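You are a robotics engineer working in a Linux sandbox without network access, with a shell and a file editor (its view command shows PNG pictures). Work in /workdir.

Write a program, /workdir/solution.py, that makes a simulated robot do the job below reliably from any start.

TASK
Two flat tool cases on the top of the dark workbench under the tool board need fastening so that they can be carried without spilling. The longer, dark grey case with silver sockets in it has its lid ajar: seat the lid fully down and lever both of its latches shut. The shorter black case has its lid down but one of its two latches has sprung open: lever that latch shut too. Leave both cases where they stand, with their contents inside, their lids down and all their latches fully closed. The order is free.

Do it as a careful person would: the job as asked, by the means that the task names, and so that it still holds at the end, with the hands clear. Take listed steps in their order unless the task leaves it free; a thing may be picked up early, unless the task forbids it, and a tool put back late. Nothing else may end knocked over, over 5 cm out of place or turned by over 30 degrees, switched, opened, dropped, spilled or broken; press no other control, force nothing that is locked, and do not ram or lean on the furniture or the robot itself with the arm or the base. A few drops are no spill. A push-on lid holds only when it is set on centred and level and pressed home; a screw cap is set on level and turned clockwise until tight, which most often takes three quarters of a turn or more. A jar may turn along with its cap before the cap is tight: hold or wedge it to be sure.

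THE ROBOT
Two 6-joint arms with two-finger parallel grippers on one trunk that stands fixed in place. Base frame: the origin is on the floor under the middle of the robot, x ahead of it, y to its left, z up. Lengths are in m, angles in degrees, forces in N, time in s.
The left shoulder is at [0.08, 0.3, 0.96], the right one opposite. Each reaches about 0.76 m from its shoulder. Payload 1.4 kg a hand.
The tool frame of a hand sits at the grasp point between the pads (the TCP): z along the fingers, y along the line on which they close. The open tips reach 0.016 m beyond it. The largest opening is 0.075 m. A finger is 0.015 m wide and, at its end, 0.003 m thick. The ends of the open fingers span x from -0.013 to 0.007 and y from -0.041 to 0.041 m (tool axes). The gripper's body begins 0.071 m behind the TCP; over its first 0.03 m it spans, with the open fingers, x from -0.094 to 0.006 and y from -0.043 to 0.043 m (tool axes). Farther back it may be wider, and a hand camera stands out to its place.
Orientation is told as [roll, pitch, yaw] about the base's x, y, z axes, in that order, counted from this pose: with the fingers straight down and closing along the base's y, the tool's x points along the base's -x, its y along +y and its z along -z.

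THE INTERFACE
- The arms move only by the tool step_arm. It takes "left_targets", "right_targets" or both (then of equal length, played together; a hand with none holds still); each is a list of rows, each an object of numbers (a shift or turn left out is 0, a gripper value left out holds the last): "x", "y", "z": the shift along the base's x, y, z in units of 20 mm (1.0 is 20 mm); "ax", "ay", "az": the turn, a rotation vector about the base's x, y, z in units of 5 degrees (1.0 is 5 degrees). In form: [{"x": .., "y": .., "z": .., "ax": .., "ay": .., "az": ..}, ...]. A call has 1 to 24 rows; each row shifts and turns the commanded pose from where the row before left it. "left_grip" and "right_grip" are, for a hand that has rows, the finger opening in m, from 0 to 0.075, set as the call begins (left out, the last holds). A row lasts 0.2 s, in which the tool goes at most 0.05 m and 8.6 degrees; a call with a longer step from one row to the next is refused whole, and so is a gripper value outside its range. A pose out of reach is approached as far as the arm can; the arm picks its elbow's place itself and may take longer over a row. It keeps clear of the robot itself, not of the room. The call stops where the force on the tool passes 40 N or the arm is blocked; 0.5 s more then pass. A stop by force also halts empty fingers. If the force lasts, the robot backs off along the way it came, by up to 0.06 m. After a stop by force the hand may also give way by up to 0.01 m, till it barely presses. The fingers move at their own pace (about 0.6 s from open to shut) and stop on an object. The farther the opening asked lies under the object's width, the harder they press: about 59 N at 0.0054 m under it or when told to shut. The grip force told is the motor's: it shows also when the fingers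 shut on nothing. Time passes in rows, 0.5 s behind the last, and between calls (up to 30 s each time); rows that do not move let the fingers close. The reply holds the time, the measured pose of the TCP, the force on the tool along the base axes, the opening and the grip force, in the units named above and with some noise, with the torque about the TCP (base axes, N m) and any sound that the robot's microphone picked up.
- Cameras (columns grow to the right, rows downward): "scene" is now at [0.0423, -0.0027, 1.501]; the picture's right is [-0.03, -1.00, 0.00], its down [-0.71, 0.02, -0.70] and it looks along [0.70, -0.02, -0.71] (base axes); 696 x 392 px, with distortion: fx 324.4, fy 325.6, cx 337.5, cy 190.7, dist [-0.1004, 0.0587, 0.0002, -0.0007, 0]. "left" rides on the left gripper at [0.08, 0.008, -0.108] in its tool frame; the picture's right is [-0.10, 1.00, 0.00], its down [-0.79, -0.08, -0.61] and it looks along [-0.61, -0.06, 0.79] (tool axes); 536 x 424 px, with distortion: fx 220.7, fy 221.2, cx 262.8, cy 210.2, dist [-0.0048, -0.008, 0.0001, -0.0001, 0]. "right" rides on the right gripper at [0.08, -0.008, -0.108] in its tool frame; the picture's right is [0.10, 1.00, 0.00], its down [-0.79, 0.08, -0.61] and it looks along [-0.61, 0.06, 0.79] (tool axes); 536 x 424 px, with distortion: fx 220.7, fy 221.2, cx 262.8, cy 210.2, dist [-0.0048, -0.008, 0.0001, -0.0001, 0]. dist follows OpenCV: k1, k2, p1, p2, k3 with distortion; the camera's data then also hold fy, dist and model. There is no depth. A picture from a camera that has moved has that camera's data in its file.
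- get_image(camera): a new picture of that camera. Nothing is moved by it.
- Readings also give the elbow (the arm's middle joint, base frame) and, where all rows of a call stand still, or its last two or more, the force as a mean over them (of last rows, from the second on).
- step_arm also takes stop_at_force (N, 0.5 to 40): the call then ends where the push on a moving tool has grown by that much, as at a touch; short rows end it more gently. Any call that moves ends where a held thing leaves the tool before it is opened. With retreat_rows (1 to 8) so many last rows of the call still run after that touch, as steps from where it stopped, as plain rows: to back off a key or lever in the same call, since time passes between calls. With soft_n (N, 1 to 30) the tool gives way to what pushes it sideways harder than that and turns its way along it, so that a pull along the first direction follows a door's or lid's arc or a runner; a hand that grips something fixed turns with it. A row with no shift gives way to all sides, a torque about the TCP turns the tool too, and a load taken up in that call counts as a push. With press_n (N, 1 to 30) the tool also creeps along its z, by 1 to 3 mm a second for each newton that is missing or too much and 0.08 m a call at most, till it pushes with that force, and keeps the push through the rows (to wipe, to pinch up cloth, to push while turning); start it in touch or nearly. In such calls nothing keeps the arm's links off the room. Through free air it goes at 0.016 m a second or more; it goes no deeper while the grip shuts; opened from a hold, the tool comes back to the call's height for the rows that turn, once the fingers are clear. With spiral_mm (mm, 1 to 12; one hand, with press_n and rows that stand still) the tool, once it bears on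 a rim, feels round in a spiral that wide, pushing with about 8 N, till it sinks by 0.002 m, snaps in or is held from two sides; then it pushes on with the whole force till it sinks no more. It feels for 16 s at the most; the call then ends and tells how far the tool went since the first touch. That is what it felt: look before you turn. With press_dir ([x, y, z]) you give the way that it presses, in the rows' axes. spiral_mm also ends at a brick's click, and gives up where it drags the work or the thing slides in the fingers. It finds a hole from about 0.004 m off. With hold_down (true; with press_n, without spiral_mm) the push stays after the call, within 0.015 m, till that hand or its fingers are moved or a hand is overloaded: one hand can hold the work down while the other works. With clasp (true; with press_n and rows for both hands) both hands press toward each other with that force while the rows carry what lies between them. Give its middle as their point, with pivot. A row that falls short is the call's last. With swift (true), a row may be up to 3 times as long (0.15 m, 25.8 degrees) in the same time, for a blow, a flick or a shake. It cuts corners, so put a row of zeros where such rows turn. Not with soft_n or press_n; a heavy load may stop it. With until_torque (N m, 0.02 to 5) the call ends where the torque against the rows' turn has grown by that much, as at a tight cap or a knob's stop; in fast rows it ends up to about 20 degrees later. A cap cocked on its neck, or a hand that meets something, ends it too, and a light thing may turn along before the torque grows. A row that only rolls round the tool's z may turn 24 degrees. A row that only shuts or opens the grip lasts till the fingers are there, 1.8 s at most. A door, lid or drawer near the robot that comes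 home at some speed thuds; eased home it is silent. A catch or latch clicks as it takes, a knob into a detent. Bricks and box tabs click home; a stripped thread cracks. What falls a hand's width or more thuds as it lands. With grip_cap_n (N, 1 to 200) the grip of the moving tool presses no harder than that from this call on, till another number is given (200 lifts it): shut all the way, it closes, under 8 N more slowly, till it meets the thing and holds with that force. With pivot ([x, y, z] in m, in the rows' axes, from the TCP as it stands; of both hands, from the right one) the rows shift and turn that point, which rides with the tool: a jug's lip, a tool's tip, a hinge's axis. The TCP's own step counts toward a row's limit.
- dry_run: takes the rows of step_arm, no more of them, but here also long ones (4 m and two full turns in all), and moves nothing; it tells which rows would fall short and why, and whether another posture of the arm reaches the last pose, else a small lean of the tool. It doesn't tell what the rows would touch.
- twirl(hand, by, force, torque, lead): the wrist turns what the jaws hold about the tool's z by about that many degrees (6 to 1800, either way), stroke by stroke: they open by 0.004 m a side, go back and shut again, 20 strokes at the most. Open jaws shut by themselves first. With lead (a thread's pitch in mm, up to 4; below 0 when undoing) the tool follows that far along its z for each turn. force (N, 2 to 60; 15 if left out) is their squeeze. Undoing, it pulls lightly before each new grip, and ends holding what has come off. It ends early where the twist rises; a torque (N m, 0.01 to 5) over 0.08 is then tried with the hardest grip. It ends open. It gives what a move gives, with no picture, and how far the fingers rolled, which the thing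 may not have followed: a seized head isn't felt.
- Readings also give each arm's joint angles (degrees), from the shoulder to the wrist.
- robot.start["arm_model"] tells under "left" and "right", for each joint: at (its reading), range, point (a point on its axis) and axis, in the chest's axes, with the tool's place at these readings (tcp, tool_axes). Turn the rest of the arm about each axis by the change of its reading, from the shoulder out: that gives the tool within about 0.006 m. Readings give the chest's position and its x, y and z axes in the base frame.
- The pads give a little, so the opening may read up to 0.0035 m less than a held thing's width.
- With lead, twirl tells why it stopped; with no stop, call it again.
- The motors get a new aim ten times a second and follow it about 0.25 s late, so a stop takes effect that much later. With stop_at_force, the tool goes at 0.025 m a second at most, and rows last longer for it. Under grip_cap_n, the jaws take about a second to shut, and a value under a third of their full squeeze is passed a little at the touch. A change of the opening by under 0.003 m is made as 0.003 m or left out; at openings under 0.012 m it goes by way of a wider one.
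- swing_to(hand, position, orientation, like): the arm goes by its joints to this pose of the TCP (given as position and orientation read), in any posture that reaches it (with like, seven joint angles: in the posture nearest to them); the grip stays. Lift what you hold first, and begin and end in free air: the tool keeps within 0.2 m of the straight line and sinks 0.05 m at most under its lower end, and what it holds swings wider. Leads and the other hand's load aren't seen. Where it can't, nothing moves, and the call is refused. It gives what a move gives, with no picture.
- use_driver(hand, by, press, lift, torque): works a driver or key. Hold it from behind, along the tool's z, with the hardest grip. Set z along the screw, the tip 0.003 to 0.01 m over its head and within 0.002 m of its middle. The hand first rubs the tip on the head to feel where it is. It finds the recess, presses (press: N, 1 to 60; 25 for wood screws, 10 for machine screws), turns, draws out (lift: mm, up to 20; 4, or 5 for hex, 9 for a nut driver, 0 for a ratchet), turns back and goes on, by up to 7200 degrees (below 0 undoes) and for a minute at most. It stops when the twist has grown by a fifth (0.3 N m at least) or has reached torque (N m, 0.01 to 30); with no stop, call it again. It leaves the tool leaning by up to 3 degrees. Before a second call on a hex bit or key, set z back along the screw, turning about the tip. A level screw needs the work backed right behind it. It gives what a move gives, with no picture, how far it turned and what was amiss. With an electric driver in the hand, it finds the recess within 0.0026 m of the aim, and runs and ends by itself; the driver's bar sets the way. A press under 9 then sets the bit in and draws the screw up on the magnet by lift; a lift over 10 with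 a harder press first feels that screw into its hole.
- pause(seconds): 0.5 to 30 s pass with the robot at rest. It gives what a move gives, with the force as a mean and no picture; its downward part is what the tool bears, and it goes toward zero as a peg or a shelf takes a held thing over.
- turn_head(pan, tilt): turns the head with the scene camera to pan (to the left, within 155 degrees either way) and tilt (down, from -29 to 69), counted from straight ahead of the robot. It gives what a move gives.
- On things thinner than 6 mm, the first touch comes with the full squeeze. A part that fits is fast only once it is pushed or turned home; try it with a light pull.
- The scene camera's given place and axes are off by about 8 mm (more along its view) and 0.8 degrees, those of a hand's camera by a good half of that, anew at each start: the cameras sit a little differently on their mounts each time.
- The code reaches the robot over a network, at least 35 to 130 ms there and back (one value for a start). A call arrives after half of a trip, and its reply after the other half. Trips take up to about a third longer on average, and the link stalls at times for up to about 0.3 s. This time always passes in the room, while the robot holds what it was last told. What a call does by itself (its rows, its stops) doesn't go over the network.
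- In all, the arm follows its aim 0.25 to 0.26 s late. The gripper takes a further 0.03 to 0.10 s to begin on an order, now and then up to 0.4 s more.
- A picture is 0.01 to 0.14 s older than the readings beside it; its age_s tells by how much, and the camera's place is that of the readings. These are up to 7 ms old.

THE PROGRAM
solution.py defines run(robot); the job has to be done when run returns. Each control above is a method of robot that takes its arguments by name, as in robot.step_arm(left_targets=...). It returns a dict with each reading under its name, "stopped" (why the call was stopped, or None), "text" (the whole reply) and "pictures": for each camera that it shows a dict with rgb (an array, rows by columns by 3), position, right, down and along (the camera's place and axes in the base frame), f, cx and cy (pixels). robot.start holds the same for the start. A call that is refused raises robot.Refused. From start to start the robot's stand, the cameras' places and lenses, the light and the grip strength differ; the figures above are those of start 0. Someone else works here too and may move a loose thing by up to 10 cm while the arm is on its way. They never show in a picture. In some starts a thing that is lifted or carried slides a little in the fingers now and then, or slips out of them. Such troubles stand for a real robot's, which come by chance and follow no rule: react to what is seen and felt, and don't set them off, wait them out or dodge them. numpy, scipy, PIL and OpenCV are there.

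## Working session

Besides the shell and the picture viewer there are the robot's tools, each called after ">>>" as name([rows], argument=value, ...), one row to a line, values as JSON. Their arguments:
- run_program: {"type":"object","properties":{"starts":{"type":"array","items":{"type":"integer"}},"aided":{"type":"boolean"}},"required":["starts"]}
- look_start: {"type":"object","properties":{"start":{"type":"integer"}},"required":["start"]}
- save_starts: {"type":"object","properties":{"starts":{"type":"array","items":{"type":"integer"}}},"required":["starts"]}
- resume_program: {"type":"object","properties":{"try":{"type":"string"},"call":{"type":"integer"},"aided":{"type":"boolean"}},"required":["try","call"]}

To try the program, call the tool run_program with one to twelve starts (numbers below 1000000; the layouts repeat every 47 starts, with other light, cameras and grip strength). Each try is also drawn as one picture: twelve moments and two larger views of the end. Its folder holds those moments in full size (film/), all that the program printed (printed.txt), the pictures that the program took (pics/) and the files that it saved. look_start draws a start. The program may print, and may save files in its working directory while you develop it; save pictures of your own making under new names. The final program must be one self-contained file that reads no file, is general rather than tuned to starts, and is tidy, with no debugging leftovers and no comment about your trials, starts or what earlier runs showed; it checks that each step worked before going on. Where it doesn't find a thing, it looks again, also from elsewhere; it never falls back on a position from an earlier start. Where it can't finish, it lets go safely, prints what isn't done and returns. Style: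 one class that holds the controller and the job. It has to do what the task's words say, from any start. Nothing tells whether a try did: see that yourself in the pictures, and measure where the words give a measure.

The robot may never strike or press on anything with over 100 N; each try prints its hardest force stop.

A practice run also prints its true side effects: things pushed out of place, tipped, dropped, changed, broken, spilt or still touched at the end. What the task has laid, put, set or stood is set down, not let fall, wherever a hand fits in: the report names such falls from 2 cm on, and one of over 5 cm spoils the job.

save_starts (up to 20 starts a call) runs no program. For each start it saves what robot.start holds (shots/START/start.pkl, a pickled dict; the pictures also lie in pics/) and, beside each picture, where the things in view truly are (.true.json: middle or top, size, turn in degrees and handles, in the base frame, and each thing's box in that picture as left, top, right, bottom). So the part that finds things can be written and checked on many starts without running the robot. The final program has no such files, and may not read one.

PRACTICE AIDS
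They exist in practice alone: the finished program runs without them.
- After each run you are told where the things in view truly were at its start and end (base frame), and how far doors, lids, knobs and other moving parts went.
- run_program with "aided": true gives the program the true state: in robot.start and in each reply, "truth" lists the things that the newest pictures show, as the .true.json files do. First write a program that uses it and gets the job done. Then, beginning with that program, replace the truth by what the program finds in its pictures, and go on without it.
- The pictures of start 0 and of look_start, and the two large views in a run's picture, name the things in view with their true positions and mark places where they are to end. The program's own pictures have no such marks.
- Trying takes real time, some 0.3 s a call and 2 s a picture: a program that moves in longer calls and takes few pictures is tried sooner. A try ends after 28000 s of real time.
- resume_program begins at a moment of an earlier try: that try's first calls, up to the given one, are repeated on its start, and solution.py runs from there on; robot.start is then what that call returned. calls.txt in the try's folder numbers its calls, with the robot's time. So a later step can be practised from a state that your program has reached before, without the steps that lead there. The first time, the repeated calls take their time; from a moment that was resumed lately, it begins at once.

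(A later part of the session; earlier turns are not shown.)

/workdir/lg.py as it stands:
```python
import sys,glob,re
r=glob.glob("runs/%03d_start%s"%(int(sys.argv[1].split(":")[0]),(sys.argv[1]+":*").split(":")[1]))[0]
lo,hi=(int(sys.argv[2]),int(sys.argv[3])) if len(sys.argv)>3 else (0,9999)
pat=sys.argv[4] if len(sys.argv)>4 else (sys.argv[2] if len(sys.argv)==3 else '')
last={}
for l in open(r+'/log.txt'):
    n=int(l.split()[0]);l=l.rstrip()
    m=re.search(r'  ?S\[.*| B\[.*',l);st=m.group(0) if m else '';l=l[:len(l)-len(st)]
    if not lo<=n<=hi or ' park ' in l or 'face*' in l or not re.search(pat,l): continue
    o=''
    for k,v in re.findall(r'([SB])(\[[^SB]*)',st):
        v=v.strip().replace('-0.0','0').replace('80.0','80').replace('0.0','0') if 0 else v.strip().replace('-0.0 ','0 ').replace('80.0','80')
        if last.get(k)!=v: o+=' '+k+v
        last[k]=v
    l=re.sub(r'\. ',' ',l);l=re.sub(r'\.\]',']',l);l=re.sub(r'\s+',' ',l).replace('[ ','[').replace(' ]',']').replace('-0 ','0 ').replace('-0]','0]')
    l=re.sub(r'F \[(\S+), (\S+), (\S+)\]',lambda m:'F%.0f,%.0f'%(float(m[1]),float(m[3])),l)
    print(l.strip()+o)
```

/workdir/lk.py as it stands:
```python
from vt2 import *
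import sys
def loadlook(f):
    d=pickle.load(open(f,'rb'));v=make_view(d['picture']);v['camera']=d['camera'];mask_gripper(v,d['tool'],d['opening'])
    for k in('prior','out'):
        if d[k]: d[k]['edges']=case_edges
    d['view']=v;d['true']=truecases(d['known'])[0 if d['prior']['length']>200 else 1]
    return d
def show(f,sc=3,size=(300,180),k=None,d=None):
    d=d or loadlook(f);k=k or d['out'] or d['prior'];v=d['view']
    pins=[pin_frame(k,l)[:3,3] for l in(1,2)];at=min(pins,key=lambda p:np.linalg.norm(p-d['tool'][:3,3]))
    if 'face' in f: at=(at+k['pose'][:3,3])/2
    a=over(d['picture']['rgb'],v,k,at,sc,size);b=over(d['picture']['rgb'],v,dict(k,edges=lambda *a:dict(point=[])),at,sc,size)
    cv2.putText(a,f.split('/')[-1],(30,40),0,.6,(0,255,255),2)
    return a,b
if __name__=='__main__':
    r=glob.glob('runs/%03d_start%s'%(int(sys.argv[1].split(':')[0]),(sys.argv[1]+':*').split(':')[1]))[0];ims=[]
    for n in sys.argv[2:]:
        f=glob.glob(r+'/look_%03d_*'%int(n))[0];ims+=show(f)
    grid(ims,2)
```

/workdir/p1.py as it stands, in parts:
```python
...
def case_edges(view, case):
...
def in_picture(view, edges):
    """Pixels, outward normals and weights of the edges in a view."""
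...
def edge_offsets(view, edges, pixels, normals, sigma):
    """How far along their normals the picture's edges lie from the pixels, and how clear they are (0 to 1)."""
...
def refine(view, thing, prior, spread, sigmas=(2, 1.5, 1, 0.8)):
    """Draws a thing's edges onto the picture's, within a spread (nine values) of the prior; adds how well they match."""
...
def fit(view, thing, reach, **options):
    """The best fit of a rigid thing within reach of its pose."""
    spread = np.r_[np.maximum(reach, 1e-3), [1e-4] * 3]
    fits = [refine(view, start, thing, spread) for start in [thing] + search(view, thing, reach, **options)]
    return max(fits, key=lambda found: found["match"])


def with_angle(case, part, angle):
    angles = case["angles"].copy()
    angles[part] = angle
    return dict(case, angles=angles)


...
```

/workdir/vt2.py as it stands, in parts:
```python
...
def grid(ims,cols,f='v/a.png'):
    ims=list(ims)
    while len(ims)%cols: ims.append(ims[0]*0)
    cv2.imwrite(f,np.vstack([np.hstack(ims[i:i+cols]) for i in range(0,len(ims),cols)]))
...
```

```bash
cd /workdir; python lg.py 29:1 9 112 | grep -v -E "raise_latch|shut_latch\*? [lr]|SCENE" | cut -c1-170
```

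```text
9 LOOK face match 0.68 moved [6.8 6.9 -11.9 -0.6 2.2 1.7] angles [29.8 81 80.3] S[29.7 80 80]0 0 t0 B[0 80 0.0]0 0 t2
10 press_lid l [569 152.2 1184.1] e [-3 0 1] [-1 0 0] F-4,-2 T-0.12 w0.0
11 press_lid* l [681.2 154.1 1180.1] e [-3 0 3] [-1 0 0] F-8,-3 T-0.08 w0.0
12 press_lid l [683.3 153.3 1156.3] e [1 0 18] [-1 -3 0] F5,4 T0.10 w0.0 S[29.4 80 80]1 0 t0
13 press_lid l [674 153 1117.9] e [3 -1 2] [0 0 0] F10,3 T0.14 w0.0 heard: thud S[0 80 80]5 2 t0
14 press_lid l [667.8 153.6 1115.7] e [3 0 25] [-1 -4 0] F5,3 T0.20 w0.0
15 press_lid l [663.9 154.3 1113.9] e [1 1 68] [-2 -10 0] F3,6 T0.13 w0.0 S[0 80 80]4 1 t0
16 press_lid l [667.7 154.1 1130.3] e [1 1 -10] [1 1 0] F-1,-3 T-0.10 w0.0 S[0 80 80]7 2 t0
22 LOOK face match 0.66 moved [13.5 6.8 -18.7 -1 2.4 1.9] angles [0.2 79.7 80.1]
25 LOOK shut_latch match 0.71 moved [5.4 1.4 2.3 0.1 -0.3 -0.7] angles [0.2 79.7 80.1] tips [-64.4 -2.3 -16.2] [-68.9 -2.6 31.3]
26 LOOK shut_latch match 0.70 moved [0.1 -0.2 -0.1 0 0 0.1] angles [0.2 79.7 80.1] tips [-64.3 -2.1 -16.1] [-68.8 -2.3 31.4]
32 push_latch l [-21.7 -0.7 10.3] e [0 -2 -6] [0 1 0] F1,3 T0.14 w47.7 S[0 56.1 80]7 2 t0
33 push_latch* l [-12 1 15] e [-4 -1 -2] [0 1 0] F-5,-1 T-0.04 w47.7 S[0 41.8 80]13 4 t0
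34 push_latch* l [-8.9 0.4 16.8] e [-5 -1 0] [0 0 0] F-6,-1 T0.01 w47.7 S[0 35.0 80]14 4 t0
35 push_latch* l [-7.8 0.7 16.4] e [-5 0 -1] [0 0 0] F-4,2 T0.08 w47.7 S[0 33.1 80]14 4 t0
36 push_latch* l [-11.4 -0.7 10.3] e [1 -1 -6] [0 1 0] F4,0 T0.04 w47.7
37 push_latch* l [-15.2 0.6 10] e [2 0 -7] [0 1 0] F4,-1 T0.06 w47.7
38 push_latch* l [-20 -0.5 1.4] e [0 0 1] [0 0 0] F3,1 T0.06 w47.7
39 push_latch* l [-19.6 0.1 1.5] e [-1 0 6] [0 -1 0] F-2,2 T0.03 w47.7
40 LOOK push_latch match 0.59 moved [5.9 -3.9 3.8 -0.7 -1.1 -0.6] angles [0.2 10.7 80.1] tips [-26.3 3.5 -0.9] [-31.1 3.2 46.5]
41 land* l [-16.4 1.3 -11.3] e [-9 1 2] [0 0 1] F-16,-2 T0.09 w47.7
42 land* l [-15.9 1.3 -11.3] e [-15 2 -1] [0 1 3] F-27,-1 T0.37 w47.4
43 land* l [-15.3 1.2 -11.5] e [-21 2 -5] [1 2 4] F-33,-3 T0.42 w47.4
44 land* l [-17.6 5.2 -11.2] e [-29 6 -8] [1 3 7] F-3,0 T0.05 w47.7 stops so far: 1, the hardest at 40 N stopped in row 2 (left hand): the force on the tool passed its li
45 let_go l [-17.6 4.9 -11.3] e [0 0 0] [0 0 0] F-2,0 T0.03 w47.7 stops so far: 1, the hardest at 40 N
46 let_go l [-50.3 -1.2 -18.3] e [7 -4 -6] [0 1 -2] F5,-1 T0.03 w47.7 stops so far: 1, the hardest at 40 N
51 LOOK face match 0.70 moved [11.2 3.4 -12.9 -0.2 1.1 0.4] angles [0.1 32.5 79.1]
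54 LOOK shut_latch match 0.69 moved [7.5 -0.2 4.9 0 0.3 0.8] angles [0.1 32.5 67.8] tips [-64.9 0.4 -15.2] [-70.1 0.8 32.6]
55 LOOK shut_latch match 0.69 moved [0.4 -0.9 0.1 0.1 0.1 -0.5] angles [0.1 32.5 68.1] tips [-64.4 0.7 -15.2] [-69.7 1 32.5]
62 push_latch r [-21 0.5 10.1] e [1 3 -6] [-1 1 0] F4,1 T0.05 w48.0 stops so far: 1, the hardest at 40 N S[0 33.1 55.0]14 4 t0
63 push_latch* r [-13.3 0.3 20.8] e [-5 3 4] [0 0 0] F-12,-0 T-0.05 w48.0 stops so far: 1, the hardest at 40 N S[0 33.1 24.0]14 4 t0
64 push_latch* r [-8.2 0.3 24.5] e [-5 2 7] [1 -1 0] F-8,0 T-0.07 w48.0 stops so far: 1, the hardest at 40 N S[0 33.1 10.4]14 4 t0
65 push_latch* r [-11.4 0.5 8.8] e [1 2 -8] [0 1 0] F6,1 T0.05 w48.0 stops so far: 1, the hardest at 40 N
66 push_latch* r [-14.3 -1.4 7.4] e [3 0 -9] [0 1 0] F8,1 T0.09 w48.0 stops so far: 1, the hardest at 40 N
67 push_latch* r [-17.4 0.7 7.1] e [3 1 -9] [0 1 0] F6,1 T0.07 w48.0 stops so far: 1, the hardest at 40 N
68 push_latch* r [-18.6 -0.9 -1.7] e [2 0 -5] [0 0 -1] F8,0 T0.10 w48.0 stops so far: 1, the hardest at 40 N
69 LOOK push_latch match 0.68 moved [-1.7 1.1 3.9 0.2 0 0.7] angles [0.1 32.5 14.7] tips [-17.9 -1.7 -5.2] [-23.3 -1.8 42.5]
70 land* r [-13.3 1.3 5.7] e [-4 1 7] [1 -1 0] F1,0 T0.05 w48.0 stops so far: 1, the hardest at 40 N
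71 land* r [-8.7 -1.4 -2.7] e [-3 0 9] [1 -1 0] F-1,1 T0.09 w48.0 stops so far: 1, the hardest at 40 N
72 land* r [-8 -0.2 -8.3] e [-3 0 7] [0 -1 0] F-5,1 T-0.01 w48.0 stops so far: 1, the hardest at 40 N
73 land r [-7.5 0.3 -12.3] e [-3 0 10] [0 -1 0] F0,2 T0.08 w48.0 stops so far: 1, the hardest at 40 N
74 land r [-7.5 0 -18.4] e [-3 0 11] [0 -1 0] F0,1 T0.07 w48.0 stops so far: 1, the hardest at 40 N
75 push_latch r [-6.3 0.3 -13.8] e [0 2 -29] [-3 3 -1] F1,-5 T0.06 w48.0 stops so far: 1, the hardest at 40 N
76 push_latch* r [-6 0.2 -14] e [-1 4 -29] [-3 3 -1] F-3,-4 T0.06 w48.0 stops so far: 1, the hardest at 40 N
77 push_latch* r [-5.9 0 -13.7] e [-3 5 -29] [-3 3 -1] F-0,-4 T0.15 w48.0 stops so far: 1, the hardest at 40 N
78 push_latch* r [-5.7 0.1 -14.1] e [-4 7 -29] [-3 3 -1] F-7,-3 T0.04 w48.0 stops so far: 1, the hardest at 40 N
79 push_latch* r [-5.7 -0.1 -13.9] e [-5 8 -29] [-3 3 -1] F-3,-4 T0.05 w48.0 stops so far: 1, the hardest at 40 N
80 push_latch* r [-13.8 -5.5 12.9] e [0 3 -3] [0 0 -1] F5,1 T0.04 w48.0 stops so far: 1, the hardest at 40 N
81 push_latch* r [-15.7 -3.4 9.3] e [2 1 -6] [0 1 0] F7,-0 T0.05 w48.0 stops so far: 1, the hardest at 40 N
82 push_latch* r [-19 -3.1 -3.7] e [1 -2 -4] [0 0 -1] F6,1 T0.06 w48.0 stops so far: 1, the hardest at 40 N
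83 push_latch* r [-19.7 -1.8 -3.3] e [-1 -3 -2] [0 0 -1] F5,1 T0.11 w48.0 stops so far: 1, the hardest at 40 N
84 LOOK push_latch match 0.70 moved [-1.5 0.5 -1.7 -0.1 0.1 -1.1] angles [0.1 32.5 14.6] tips [-16.5 -2.7 -1.7] [-21.7 -2.9 46]
85 land* r [-10.1 0.6 0.8] e [-3 -3 6] [1 -1 0] F-10,-0 T-0.06 w48.0 stops so far: 1, the hardest at 40 N
86 land* r [-8.9 2.8 -4.7] e [-4 0 6] [1 -1 0] F-10,-1 T-0.09 w48.0 stops so far: 1, the hardest at 40 N
87 land* r [-7.2 0.4 -4.8] e [-3 0 8] [1 -1 0] F-0,1 T0.02 w48.0 stops so far: 1, the hardest at 40 N
88 land r [-7.1 1.3 -9.3] e [-3 1 11] [1 -1 0] F2,2 T0.06 w48.0 stops so far: 1, the hardest at 40 N
89 land r [-7.8 0.2 -14.8] e [-3 0 12] [1 -1 0] F-0,3 T0.05 w48.0 stops so far: 1, the hardest at 40 N
90 push_latch r [-5.5 2.5 0.6] e [0 2 -15] [-1 1 0] F2,-3 T-0.10 w48.0 stops so far: 1, the hardest at 40 N
91 push_latch* r [-4.8 0.4 7.3] e [-1 3 -9] [0 0 0] F3,-1 T-0.03 w48.0 stops so far: 1, the hardest at 40 N
92 push_latch* r [-4.5 0.1 7.3] e [-2 4 -9] [0 0 0] F3,-1 T-0.02 w48.0 stops so far: 1, the hardest at 40 N
93 push_latch* r [-14.9 -2.1 7.4] e [2 2 -8] [0 1 0] F5,-0 T0.08 w48.0 stops so far: 1, the hardest at 40 N
94 push_latch* r [-16.6 -2.8 6.4] e [2 1 -9] [0 1 0] F6,0 T0.05 w48.0 stops so far: 1, the hardest at 40 N
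95 push_latch* r [-20 -1.6 -2.9] e [1 -1 -6] [-1 1 -1] F4,0 T0.07 w48.0 stops so far: 1, the hardest at 40 N
96 LOOK push_latch match 0.66 moved [-1.9 -0.1 -0.2 0 0 -1.2] angles [0.1 32.5 13.2] tips [-16 -1.9 -2.5] [-21 -1.9 45.2]
97 land* r [-11.9 -0.2 6.2] e [-3 -2 7] [1 -1 0] F-6,-0 T0.01 w48.0 stops so far: 1, the hardest at 40 N
98 land* r [-8 2.3 -5.9] e [-3 1 5] [0 0 0] F-9,-1 T-0.01 w48.0 stops so far: 1, the hardest at 40 N
99 land* r [-8.8 1.5 -6.3] e [-3 2 6] [0 0 0] F-8,-0 T-0.08 w48.0 stops so far: 1, the hardest at 40 N
100 land* r [-8.5 1.3 -5.8] e [-4 3 7] [1 -1 0] F0,-0 T0.01 w48.0 stops so far: 1, the hardest at 40 N
101 land r [-6.7 0.5 -9.1] e [-2 2 10] [1 -1 0] F-4,1 T0.05 w48.0 stops so far: 1, the hardest at 40 N
102 land r [-7.6 -1 -15.5] e [-3 1 11] [1 -1 0] F-2,3 T0.08 w48.0 stops so far: 1, the hardest at 40 N
103 push_latch r [-6 -0.1 -10.9] e [0 3 -26] [-2 3 -1] F1,-5 T-0.03 w48.0 stops so far: 1, the hardest at 40 N
104 push_latch* r [-5.8 -0.6 -11.1] e [-2 4 -27] [-2 3 -1] F-4,-4 T0.02 w48.0 stops so far: 1, the hardest at 40 N
105 push_latch* r [-5.7 -0.5 -11.2] e [-3 4 -27] [-2 3 -1] F-6,-4 T0.02 w48.0 stops so far: 1, the hardest at 40 N
106 push_latch* r [-5.6 -0.7 -11.1] e [-4 5 -27] [-3 3 -1] F-6,-4 T0.07 w48.0 stops so far: 1, the hardest at 40 N
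107 push_latch* r [-5.5 -0.9 -10.8] e [-5 6 -26] [-3 3 -1] F-1,-4 T0.15 w48.0 stops so far: 1, the hardest at 40 N
108 push_latch* r [-14.1 -3.5 11.4] e [-1 3 -5] [0 0 -1] F6,2 T0.09 w48.0 stops so far: 1, the hardest at 40 N
109 push_latch* r [-15 -1.9 8] e [1 2 -8] [0 1 -1] F5,0 T0.07 w48.0 stops so far: 1, the hardest at 40 N
110 push_latch* r [-16.3 -2.2 6.3] e [3 1 -9] [0 1 -1] F6,-0 T0.01 w48.0 stops so far: 1, the hardest at 40 N
111 push_latch* r [-19.8 -1.9 -4.2] e [1 -1 -8] [0 1 -1] F9,-0 T0.13 w48.0 stops so far: 1, the hardest at 40 N
112 LOOK push_latch match 0.66 moved [-0.4 -0.6 0.6 0.2 -0.2 -1.2] angles [0.1 32.5 13.4] tips [-17.3 -1.7 -4.3] [-22.2 -1.7 43.5]
```

```bash
cd /workdir; python lg.py 29:2 9 112 | grep -v -E "raise_latch|shut_latch\*? [lr]|SCENE" | cut -c1-170; python lg.py 29:0 49 64 | cut -c1-150
```

```text
9 LOOK face match 0.70 moved [5.7 6.4 -21.4 -1.1 2.7 0.4] angles [29.9 80 80.8] S[29.7 80 80]0 0 t0 B[0 80 0.0]0 0 t2
10 press_lid l [618.6 102.1 1184.9] e [-2 -1 2] [-1 -1 0] F-6,-2 T-0.05 w0.0
11 press_lid* l [733.2 104.8 1169.7] e [0 0 -6] [0 1 0] F-2,-1 T0.09 w0.0
12 press_lid l [730.3 102.6 1154.8] e [2 0 17] [-1 -2 0] F7,4 T0.09 w0.0 S[27.6 80 80]1 0 t0
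13 press_lid l [720.5 103.3 1118] e [4 1 3] [0 -1 0] F11,3 T0.14 w0.0 heard: thud S[0 80 80]3 1 t0
14 press_lid l [714.3 104.1 1116] e [4 2 26] [-1 -4 0] F12,4 T0.17 w0.0
15 press_lid l [709.9 104.4 1113.9] e [2 4 69] [-3 -10 0] F3,7 T0.13 w0.0 S[0 80 80]2 1 t0
16 press_lid l [712.3 104.8 1142.7] e [0 2 3] [0 -1 0] F5,1 T0.00 w0.0 S[0 80 80]5 2 t0
22 LOOK face match 0.70 moved [9.9 4.2 -23.6 -1.4 3 1.7] angles [0.2 80.2 79.9]
25 LOOK shut_latch match 0.72 moved [6 4.1 0.7 0.1 0.6 -0.6] angles [0.2 79.7 79.9] tips [-64.8 -7 -14.9] [-70.5 -7 32.8]
26 LOOK shut_latch match 0.73 moved [-0.5 0.1 -0.6 0 0 0.1] angles [0.2 79.6 79.9] tips [-64.2 -7 -14.3] [-69.9 -7.1 33.5]
33 push_latch l [-21.8 -0.2 7.7] e [1 -2 -8] [0 1 0] F2,1 T0.13 w48.1 S[0 63.3 80]5 2 t0
34 push_latch* l [-12.4 0 16.5] e [-4 -1 0] [0 0 0] F-5,-1 T-0.03 w48.1 S[0 35.3 80]9 3 t0
35 push_latch* l [-7.6 0.2 18.4] e [-4 -1 1] [0 0 0] F-7,-0 T-0.06 w48.1 S[0 30.8 80]12 4 t0
36 push_latch* l [-12.2 -0.1 5.7] e [1 -1 -11] [0 1 0] F6,1 T0.13 w48.1
37 push_latch* l [-15.3 1.4 7.1] e [2 0 -9] [0 1 0] F6,-0 T0.08 w48.1
38 push_latch* l [-18.8 1.9 -2.9] e [1 2 -6] [0 1 0] F1,-1 T0.05 w48.1
39 LOOK push_latch match 0.63 moved [5.4 -3.2 4.3 -0.4 -0.4 -0.7] angles [0.2 13.3 79.9] tips [-25.3 4.8 -6.5] [-30.3 4.5 41.3]
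40 land* l [-12.8 -2.3 2.1] e [-3 0 3] [0 0 0] F-6,0 T-0.03 w48.1
41 land* l [-8.7 -0.9 -5.5] e [-3 0 2] [0 -1 0] F-3,-0 T0.04 w48.1
42 land l [-8.1 -1.3 -7.8] e [-3 -1 7] [0 -1 0] F-2,1 T0.05 w48.1
43 land l [-7.5 -1.4 -7.4] e [-2 -1 14] [0 -1 0] F0,2 T0.14 w47.8
44 land l [-8 -1.6 -7.6] e [-3 -1 20] [-1 -3 0] F1,2 T0.07 w47.8
45 straddle* l [-1.4 -2.7 -5.7] e [-7 -3 22] [-1 -3 0] F-10,2 T0.09 w47.8 S[0 30.8 80]13 4 t0
46 straddle* l [1.5 -2.6 -4.7] e [-8 -5 23] [-1 -3 0] F-11,2 T0.09 w47.8 S[0 30.8 80]16 5 t0
47 straddle* l [2.1 -2.6 -4.3] e [-8 -6 23] [-1 -3 0] F-11,2 T0.05 w47.8 S[0 30.8 80]17 5 t0
48 straddle* l [2.7 -2.5 -4.3] e [-7 -8 23] [-1 -3 0] F-10,2 T0.14 w47.8 S[0 30.8 80]18 5 t0
49 LOOK straddle match 0.55 moved [6 2.4 -0.2 -0.4 -0.2 -1.3] angles [0.2 13.3 79.9] tips [-5.4 -5.3 -3.9] [-12.8 -5.3 43.3]
50 straddle* l [1.7 -3.3 -1] e [-8 -11 26] [-1 -4 -1] F-11,3 T0.12 w47.8 S[0 30.6 80]27 7 t0
51 straddle* l [2.5 -3.2 -0.3] e [-8 -13 26] [-1 -4 -1] F-12,2 T0.16 w47.8 S[0 30.6 80]28 7 t0
52 straddle* l [3.1 -2.2 0.2] e [-8 -14 27] [-1 -4 -1] F-8,1 T0.20 w47.8 S[0 30.6 80]29 8 t0
53 LOOK straddle match 0.54 moved [6.5 2.3 -0.1 0 0.2 -2.7] angles [0.2 13.3 79.9] tips [-7.5 -5.2 -0.2] [-15.7 -5.3 46.9]
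54 let_go l [-8.2 -6.9 0.8] e [-1 -2 1] [0 0 0] F-7,-0 T-0.06 w47.8 S[0 30.5 80]29 8 t0
55 let_go l [-42.6 -6.6 -11.3] e [4 0 -9] [0 1 0] F10,-2 T0.09 w48.1
60 LOOK face match 0.73 moved [4.5 5.6 -10.7 1 1 -1] angles [0.1 28.9 79.2]
64 LOOK shut_latch match 0.71 moved [1.7 -1.5 1.1 0.4 0.5 0.9] angles [0.1 28.9 80.2] tips [-59.8 3.7 -11.8] [-65.4 4.4 36]
65 LOOK shut_latch match 0.73 moved [-0.6 0 0 0 0.2 0.1] angles [0.1 28.9 80.5] tips [-59.3 3.9 -12] [-65 4.5 35.8]
72 push_latch r [-22.4 -0.4 9.1] e [1 4 -7] [0 1 0] F4,1 T0.07 w48.1 S[0 30.6 56.2]29 8 t0
73 push_latch* r [-12.2 -0.4 23.6] e [-5 3 7] [1 -1 0] F-0,1 T0.06 w48.1 S[0 30.6 17.4]29 8 t0
74 push_latch* r [-8.8 0.1 24.6] e [-5 3 8] [1 -1 0] F-8,-2 T-0.05 w48.1 S[0 30.6 10.2]29 8 t0
75 push_latch* r [-7.6 0.1 25.1] e [-5 2 8] [1 -1 0] F-7,-0 T-0.02 w48.1 S[0 30.6 9.2]30 9 t0
76 push_latch* r [-10.4 0.6 11.2] e [2 2 -5] [0 1 0] F4,-1 T0.03 w48.1
77 push_latch* r [-13.8 -1.1 6.7] e [4 0 -10] [0 1 0] F7,0 T0.05 w48.1
78 push_latch* r [-17.4 1.1 6.5] e [3 2 -10] [0 1 0] F6,-0 T0.05 w48.1
79 push_latch* r [-18.6 -0.8 -5] e [3 1 -9] [0 1 0] F7,0 T0.07 w48.1
80 LOOK push_latch match 0.69 moved [-0.2 2.8 2 0.3 -0.4 -0.2] angles [0.1 28.9 11.7] tips [-17.7 -3.6 -6.3] [-22.6 -3.3 41.5]
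81 land* r [-13.5 -1.4 11.4] e [-3 0 9] [0 -1 0] F-7,1 T-0.05 w48.1
82 land* r [-9.5 1 -5.8] e [-4 1 7] [0 -1 0] F-5,-1 T-0.05 w48.1
83 land* r [-8 0.3 -7] e [-3 1 7] [0 -1 0] F-4,1 T-0.03 w48.1
84 land r [-7.3 0.7 -10.4] e [-3 2 10] [0 -1 0] F-3,2 T0.05 w48.1
85 land r [-7.9 0.9 -10.6] e [-3 2 17] [1 -1 0] F1,3 T0.07 w47.8
86 straddle* r [-2 2.9 -8.8] e [-7 4 18] [1 -2 0] F-9,1 T-0.02 w47.8
87 straddle* r [0.3 3.1 -8.2] e [-8 6 19] [1 -2 0] F-10,0 T0.02 w47.8
88 straddle* r [1.1 2.8 -7.6] e [-8 8 19] [1 -2 1] F-6,2 T0.03 w47.8
89 straddle* r [2.1 2.4 -7.3] e [-8 9 20] [1 -2 1] F-3,2 T0.02 w47.8
90 LOOK straddle match 0.66 moved [2.1 -3.1 -1.1 0 0.2 0.1] angles [0.1 28.9 11.7] tips [-0.5 5.2 -6.4] [-7 4 41]
91 straddle* r [1.3 4.2 -5.8] e [-9 13 20] [1 -3 1] F3,2 T0.15 w47.8
92 straddle* r [1.5 4.2 -6.1] e [-9 15 20] [2 -3 1] F-1,3 T0.14 w47.8
93 straddle* r [1.5 4 -5.7] e [-9 17 20] [2 -3 1] F6,2 T0.17 w47.8
94 straddle* r [1.7 3.9 -5.7] e [-10 19 20] [2 -3 2] F2,2 T0.13 w47.8
95 LOOK straddle match 0.69 moved [0.6 -0.7 0 0 0.2 -0.1] angles [0.1 28.9 11.7] tips [1.2 4.5 -5.7] [-5.9 2.9 41.5]
96 lever r [2.7 3.3 -5] e [-8 18 5] [1 -2 2] F-1,-1 T0.01 w47.8
97 lever r [6.8 -2 -2.5] e [-3 13 0] [1 -1 2] F-1,-1 T-0.10 w32.7 S[0 30.6 9.0]32 13 t0
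98 lever r [6 -0.6 -5] e [-2 2 70] [6 -11 1] F0,5 T-0.17 w32.4 S[0 30.6 8.5]32 13 t0
99 lever r [4.9 -0.8 -4.9] e [-1 3 70] [6 -11 1] F3,5 T-0.40 w32.4 S[0 30.6 7.5]32 13 t0
100 lever r [4.5 -1.2 -5.2] e [0 4 70] [6 -11 1] F-4,4 T-0.59 w32.4 S[0 30.6 6.2]32 13 t0
101 lever r [4 -1.9 -5.3] e [0 4 70] [6 -11 0] F-5,4 T-0.66 w32.4 S[0 30.6 5.8]32 13 t0
102 lever r [3.7 -1.9 -4.7] e [1 4 71] [6 -11 0] F-2,4 T-0.53 w32.4 S[0 30.6 3.7]32 13 t0
103 lever r [3.5 -2.3 -4.7] e [1 4 71] [6 -11 0] F1,6 T-0.59 w32.4 S[0 30.6 1.7]32 13 t0
104 lever r [3.2 -2 -3.8] e [1 4 72] [6 -11 0] F-8,2 T-0.79 w32.7 heard: click S[0 30.6 -0.0]32 13 t1
105 let_go r [2.3 -1.1 -1.4] e [-1 1 2] [0 -1 0] F0,-1 T-0.27 w32.7 S[0 30.6 -0.0]32 13 t0
106 let_go r [2.1 -1.6 -6.8] e [-1 1 2] [0 -1 0] F-2,-2 T-0.08 w42.7 S[0 30.6 0.0]32 13 t0
107 let_go r [-35.2 -3.5 -19.2] e [2 1 -10] [-1 1 0] F8,1 T0.11 w42.7
108 LOOK shut_latch match 0.72 moved [1 -3.3 1.6 -0.2 -0.2 -0.2] angles [0.1 28.9 4.3] tips [-36.3 -0.6 -21.1] [-30.8 0.6 21.2]
49 lever l [4.6 -3.8 -4.1] e [-4 -1 6] [0 -1 0] F-4,-1 T0.10 w48.0 S[0 11.5 80]11 4 t0 B[0 80 0.0]0 0 t2
50 lever l [4.7 -3.6 -2.5] e [-2 -1 0] [0 0 0] F-4,0 T0.00 w32.6 S[0 9.2 80]12 4 t0
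51 lever l [4.7 -4.5 -6.3] e [-1 -2 69] [-6 -12 -1] F-1,6 T0.01 w32.6 S[0 8.6 80]12 4 t0
52 lever l [3.8 -5.2 -6.3] e [1 -3 69] [-6 -12 -1] F2,5 T-0.36 w32.6 S[0 7.1 80]11 4 t0
53 lever l [3.5 -5 -6.1] e [3 -5 69] [-7 -13 -1] F2,4 T-0.57 w32.6 S[0 6.4 80]11 4 t0
54 lever l [2.6 -4.8 -6.2] e [4 -6 68] [-7 -13 -1] F2,4 T-0.65 w32.3 S[0 6.0 80]10 4 t0
55 lever l [1.9 -4.6 -6.2] e [4 -6 68] [-7 -13 -1] F2,4 T-0.83 w32.6 S[0 5.3 80]10 4 t0
56 lever l [2.1 -4.6 -5.4] e [5 -7 69] [-7 -13 -1] F0,3 T-0.84 w32.6 S[0 5.1 80]10 4 t1
57 lever l [2.6 -4.8 -2.7] e [7 -8 72] [-7 -13 -1] F0,3 T-0.86 w32.6 S[0 5.1 80]11 5 t3
58 lever l [2.7 -4.8 -2.9] e [8 -9 71] [-7 -13 -1] F0,2 T-0.81 w32.6 S[0 3.6 80]11 5 t2
59 lever l [2.8 -5 -2.7] e [9 -10 71] [-7 -14 -1] F1,4 T-0.81 w32.6 S[0.0 2.0 80]11 5 t3
60 lever l [2.9 -5.1 -0.9] e [11 -11 73] [-7 -14 0] F2,3 T-0.86 w32.6 S[0.0 1.9 80]11 4 t4
61 lever l [2.6 -4.7 -0.3] e [13 -12 73] [-7 -14 0] F2,2 T-0.91 w32.6 S[0 1.9 80]11 4 t4
62 let_go l [3 -4.8 4.3] e [0 0 4] [0 -1 0] F1,0 T-0.12 w32.6 S[0.0 1.9 80]11 4 t4
63 let_go l [1.4 -4.9 -2.6] e [0 0 2] [0 0 0] F-0,1 T0.04 w42.6 heard: click S[0 0.0 80]13 4 t0
64 let_go l [-35.5 -2.2 -6.7] e [3 0 -3] [1 1 0] F5,1 T0.05 w42.6
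```

```bash
cd /workdir; cat > t_l.py <<'E'
from lk import *
import time
from multiprocessing import Pool
def support(view,trial):
    edges = case_edges(view, trial)
    pixels, normals, weight = in_picture(view, edges)
    clear=edge_offsets(view, edges, pixels, normals, 1.0)[1]
    return weight @ (clear - 0.35)
def one(f):
    d=loadlook(f);v=d['view'];k=d['prior']
    parts=[p for p in d['parts'] if p>0]
    if not parts: return []
    out=[]
    k=dict(k,angles=np.r_[d['true']['angles'][0],k['angles'][1:]])
    k0=fit(v,k,d['reach'])
    for p in parts:
        rows=[]
        for a in (0,8,18,30,45,62,80):
            spread=np.r_[np.minimum(d['reach'],[.006]*3+[.04]*3),[1e-4]*3];spread[6+p]=.12
            h=with_angle(k0,p,a);r=refine(v,h,h,spread,sigmas=(2.5,2,1.5,1,.8))
            rows.append((r['angles'][p],r['match'],support(v,r)))
        rows=np.array(rows);t=d['true']['angles'][p]
        out.append('%s p%d true %5.1f old %5.1f  bymatch %5.1f bysupp %5.1f  '%(f[5:].replace('start','').replace('look_','')[:-4][:20],p,t,d['out']['angles'][p] if d['out'] else -99,rows[rows[:,1].argmax(),0],rows[rows[:,2].argmax(),0])+' '.join('%d:%d'%(r[0],r[1]*100) for r in rows))
    return out
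if __name__=='__main__':
    fs=sorted(sum([glob.glob('runs/%s_*/look_*'%r) for r in sys.argv[1:]],[]))
    cv2.setNumThreads(1)
    for o in Pool(2).imap(one,fs):
        for l in o:
            w=l.split()
            if max(abs(float(w[3])-float(w[i])) for i in(5,7,9))>3.5: print(l)
    print(len(fs))
E
time OMP_NUM_THREADS=1 OPENBLAS_NUM_THREADS=1 python t_l.py 028 029
```

```text
028_0/078_push_latch p2 true  42.2 old  33.3  bymatch  41.9 bysupp  43.2  15:53 18:54 20:55 41:60 43:60 58:52 87:54
028_0/085_face p2 true  42.2 old  29.1  bymatch  28.0 bysupp  28.0  8:68 27:71 27:72 29:71 42:70 45:68 80:63
028_0/090_face p1 true  80.0 old  71.1  bymatch  80.2 bysupp  80.2  -3:60 1:59 7:59 19:61 49:60 62:62 80:66
028_0/095_face p1 true  80.0 old  18.9  bymatch  82.1 bysupp  82.1  -5:64 10:63 19:63 18:63 50:59 70:61 82:65
028_0/111_push_latch p1 true  33.7 old -99.0  bymatch   6.2 bysupp   8.0  6:49 8:49 23:49 33:49 35:48 62:39 84:44
028_0/118_face p1 true  35.9 old  42.5  bymatch  35.7 bysupp  40.4  3:59 7:59 35:63 39:62 38:63 40:62 71:55
028_0/118_face p2 true   0.0 old   1.4  bymatch   0.4 bysupp   4.1  0:58 4:57 7:53 12:49 40:48 55:48 83:53
029_0/041_push_latch p1 true  11.5 old  11.7  bymatch  15.6 bysupp  15.6  12:65 13:64 14:65 15:65 50:50 62:48 84:54
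029_0/073_shut_latch p2 true  80.0 old  80.0  bymatch  80.1 bysupp  67.6  3:61 9:61 12:62 35:58 47:58 67:64 80:65
029_0/074_shut_latch p2 true  80.0 old  79.8  bymatch  79.8 bysupp  67.2  2:62 8:62 11:62 15:62 47:57 67:65 79:65
029_0/087_push_latch p2 true  15.4 old  19.8  bymatch  20.2 bysupp  20.2  17:61 18:61 19:61 20:61 34:50 58:48 84:53
029_0/094_face p2 true  15.4 old  21.2  bymatch  11.4 bysupp  11.4  8:76 11:76 13:76 16:75 21:74 65:66 78:66
029_0/099_face p1 true  80.0 old  74.6  bymatch  80.2 bysupp  80.2  -7:61 3:60 15:61 19:60 49:59 68:63 80:64
029_0/099_face p2 true   0.0 old   1.0  bymatch   5.4 bysupp  87.5  2:58 5:58 9:54 27:52 46:51 60:51 87:55
029_0/121_push_latch p1 true  47.7 old -99.0  bymatch  47.5 bysupp  47.5  14:44 21:47 26:50 27:50 47:53 51:50 90:49
029_0/128_face p2 true   0.0 old   2.2  bymatch   5.4 bysupp   3.0  3:57 5:57 8:56 33:48 44:48 59:49 87:53
029_1/040_push_latch p1 true  33.1 old  10.7  bymatch  11.4 bysupp  11.4  11:59 12:57 15:59 36:58 37:58 64:48 84:57
029_1/054_shut_latch p2 true  80.0 old  67.8  bymatch  80.2 bysupp  67.9  -4:65 8:63 13:64 37:60 41:59 67:69 80:69
029_1/055_shut_latch p2 true  80.0 old  68.1  bymatch  68.1 bysupp  68.1  -4:65 7:61 13:63 37:59 50:61 68:68 80:68
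029_1/069_push_latch p2 true  10.4 old  14.7  bymatch  16.0 bysupp  16.0  11:67 12:67 14:68 15:68 41:50 60:52 85:58
029_1/084_push_latch p2 true  10.4 old  14.6  bymatch  15.2 bysupp  15.2  12:66 13:67 14:67 15:70 41:50 58:51 82:58
029_1/096_push_latch p2 true  10.4 old  13.2  bymatch  14.5 bysupp  14.5  11:65 12:66 13:66 14:67 41:50 58:50 82:56
029_1/124_face p2 true  10.4 old   8.2  bymatch   9.0 bysupp   4.4  4:71 7:70 8:71 11:71 41:64 62:64 89:65
029_1/129_face p2 true   0.0 old   4.3  bymatch  -3.2 bysupp  -3.2  -3:63 4:62 9:61 11:59 43:51 56:52 83:57
029_1/153_push_latch p1 true  42.4 old -99.0  bymatch  42.1 bysupp  42.1  4:52 22:54 24:55 25:55 42:59 58:49 87:51
029_1/160_face p1 true  42.4 old  42.0  bymatch  38.4 bysupp  38.4  3:66 6:66 11:65 38:68 40:68 56:59 92:64
029_1/160_face p2 true   0.0 old   5.0  bymatch  -2.1 bysupp   5.3  -2:58 5:57 8:57 12:54 45:48 56:48 83:53
029_2/039_push_latch p1 true  30.8 old  13.3  bymatch  15.1 bysupp  34.1  12:61 14:62 15:64 34:63 35:61 62:54 87:57
029_2/060_face p2 true  80.0 old  79.2  bymatch  76.3 bysupp  -0.9  0:61 9:61 12:61 32:60 37:58 64:59 76:62
029_2/080_push_latch p2 true   9.2 old  11.7  bymatch  14.0 bysupp  14.0  11:69 13:69 14:69 15:69 41:54 60:54 84:61
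029_2/108_shut_latch p2 true   0.0 old   4.3  bymatch   7.2 bysupp   5.7  4:72 5:72 7:72 23:62 50:62 61:59 84:63
029_2/113_face p2 true   0.0 old   3.0  bymatch  -5.9 bysupp  -5.9  -5:71 -2:70 2:69 33:62 38:62 54:63 83:65
029_2/118_face p2 true   0.0 old   3.3  bymatch   0.8 bysupp   5.3  0:68 5:67 8:67 22:61 46:62 63:55 82:61
029_2/144_push_latch p1 true  38.2 old -99.0  bymatch   8.7 bysupp  12.7  6:46 8:46 12:46 37:39 54:39 62:37 85:44
029_2/151_face p2 true   0.0 old   5.4  bymatch   4.9 bysupp   4.9  0:58 4:59 11:57 24:52 47:49 64:48 81:54
73
real	1m3.764s
user	2m3.967s
sys	0m0.392s
```

```bash
cd /workdir; cat > t_v.py <<'E'
from lk import *
ims=[]
for a in sys.argv[1:]:
    r,s,n=a.split(':');f=glob.glob('runs/%03d_start%s/look_%03d_*'%(int(r),s,int(n)))[0]
    d=loadlook(f);k=dict(d['prior'],angles=d['true']['angles']);k=fit(d['view'],k,d['reach']+.002)
    print(a,k['angles'],k['match'])
    ims+=show(f,4,(110,130),k,d)
grid(ims,4)
E
python t_v.py 29:1:40 29:2:39 29:2:108 29:1:84 29:0:121 29:0:41
```

```text
29:1:40 [-0.  33.1 80. ] 0.5826003459705863
29:2:39 [-0.  30.8 80. ] 0.6181240145820374
29:2:108 [ 0.  30.6  0. ] 0.7003508557578028
29:1:84 [-0.  33.1 10.4] 0.6578464859961359
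29:0:121 [-0.  47.7  0. ] 0.38230309006934643
29:0:41 [-0.  11.5 80. ] 0.6471172583251693
```

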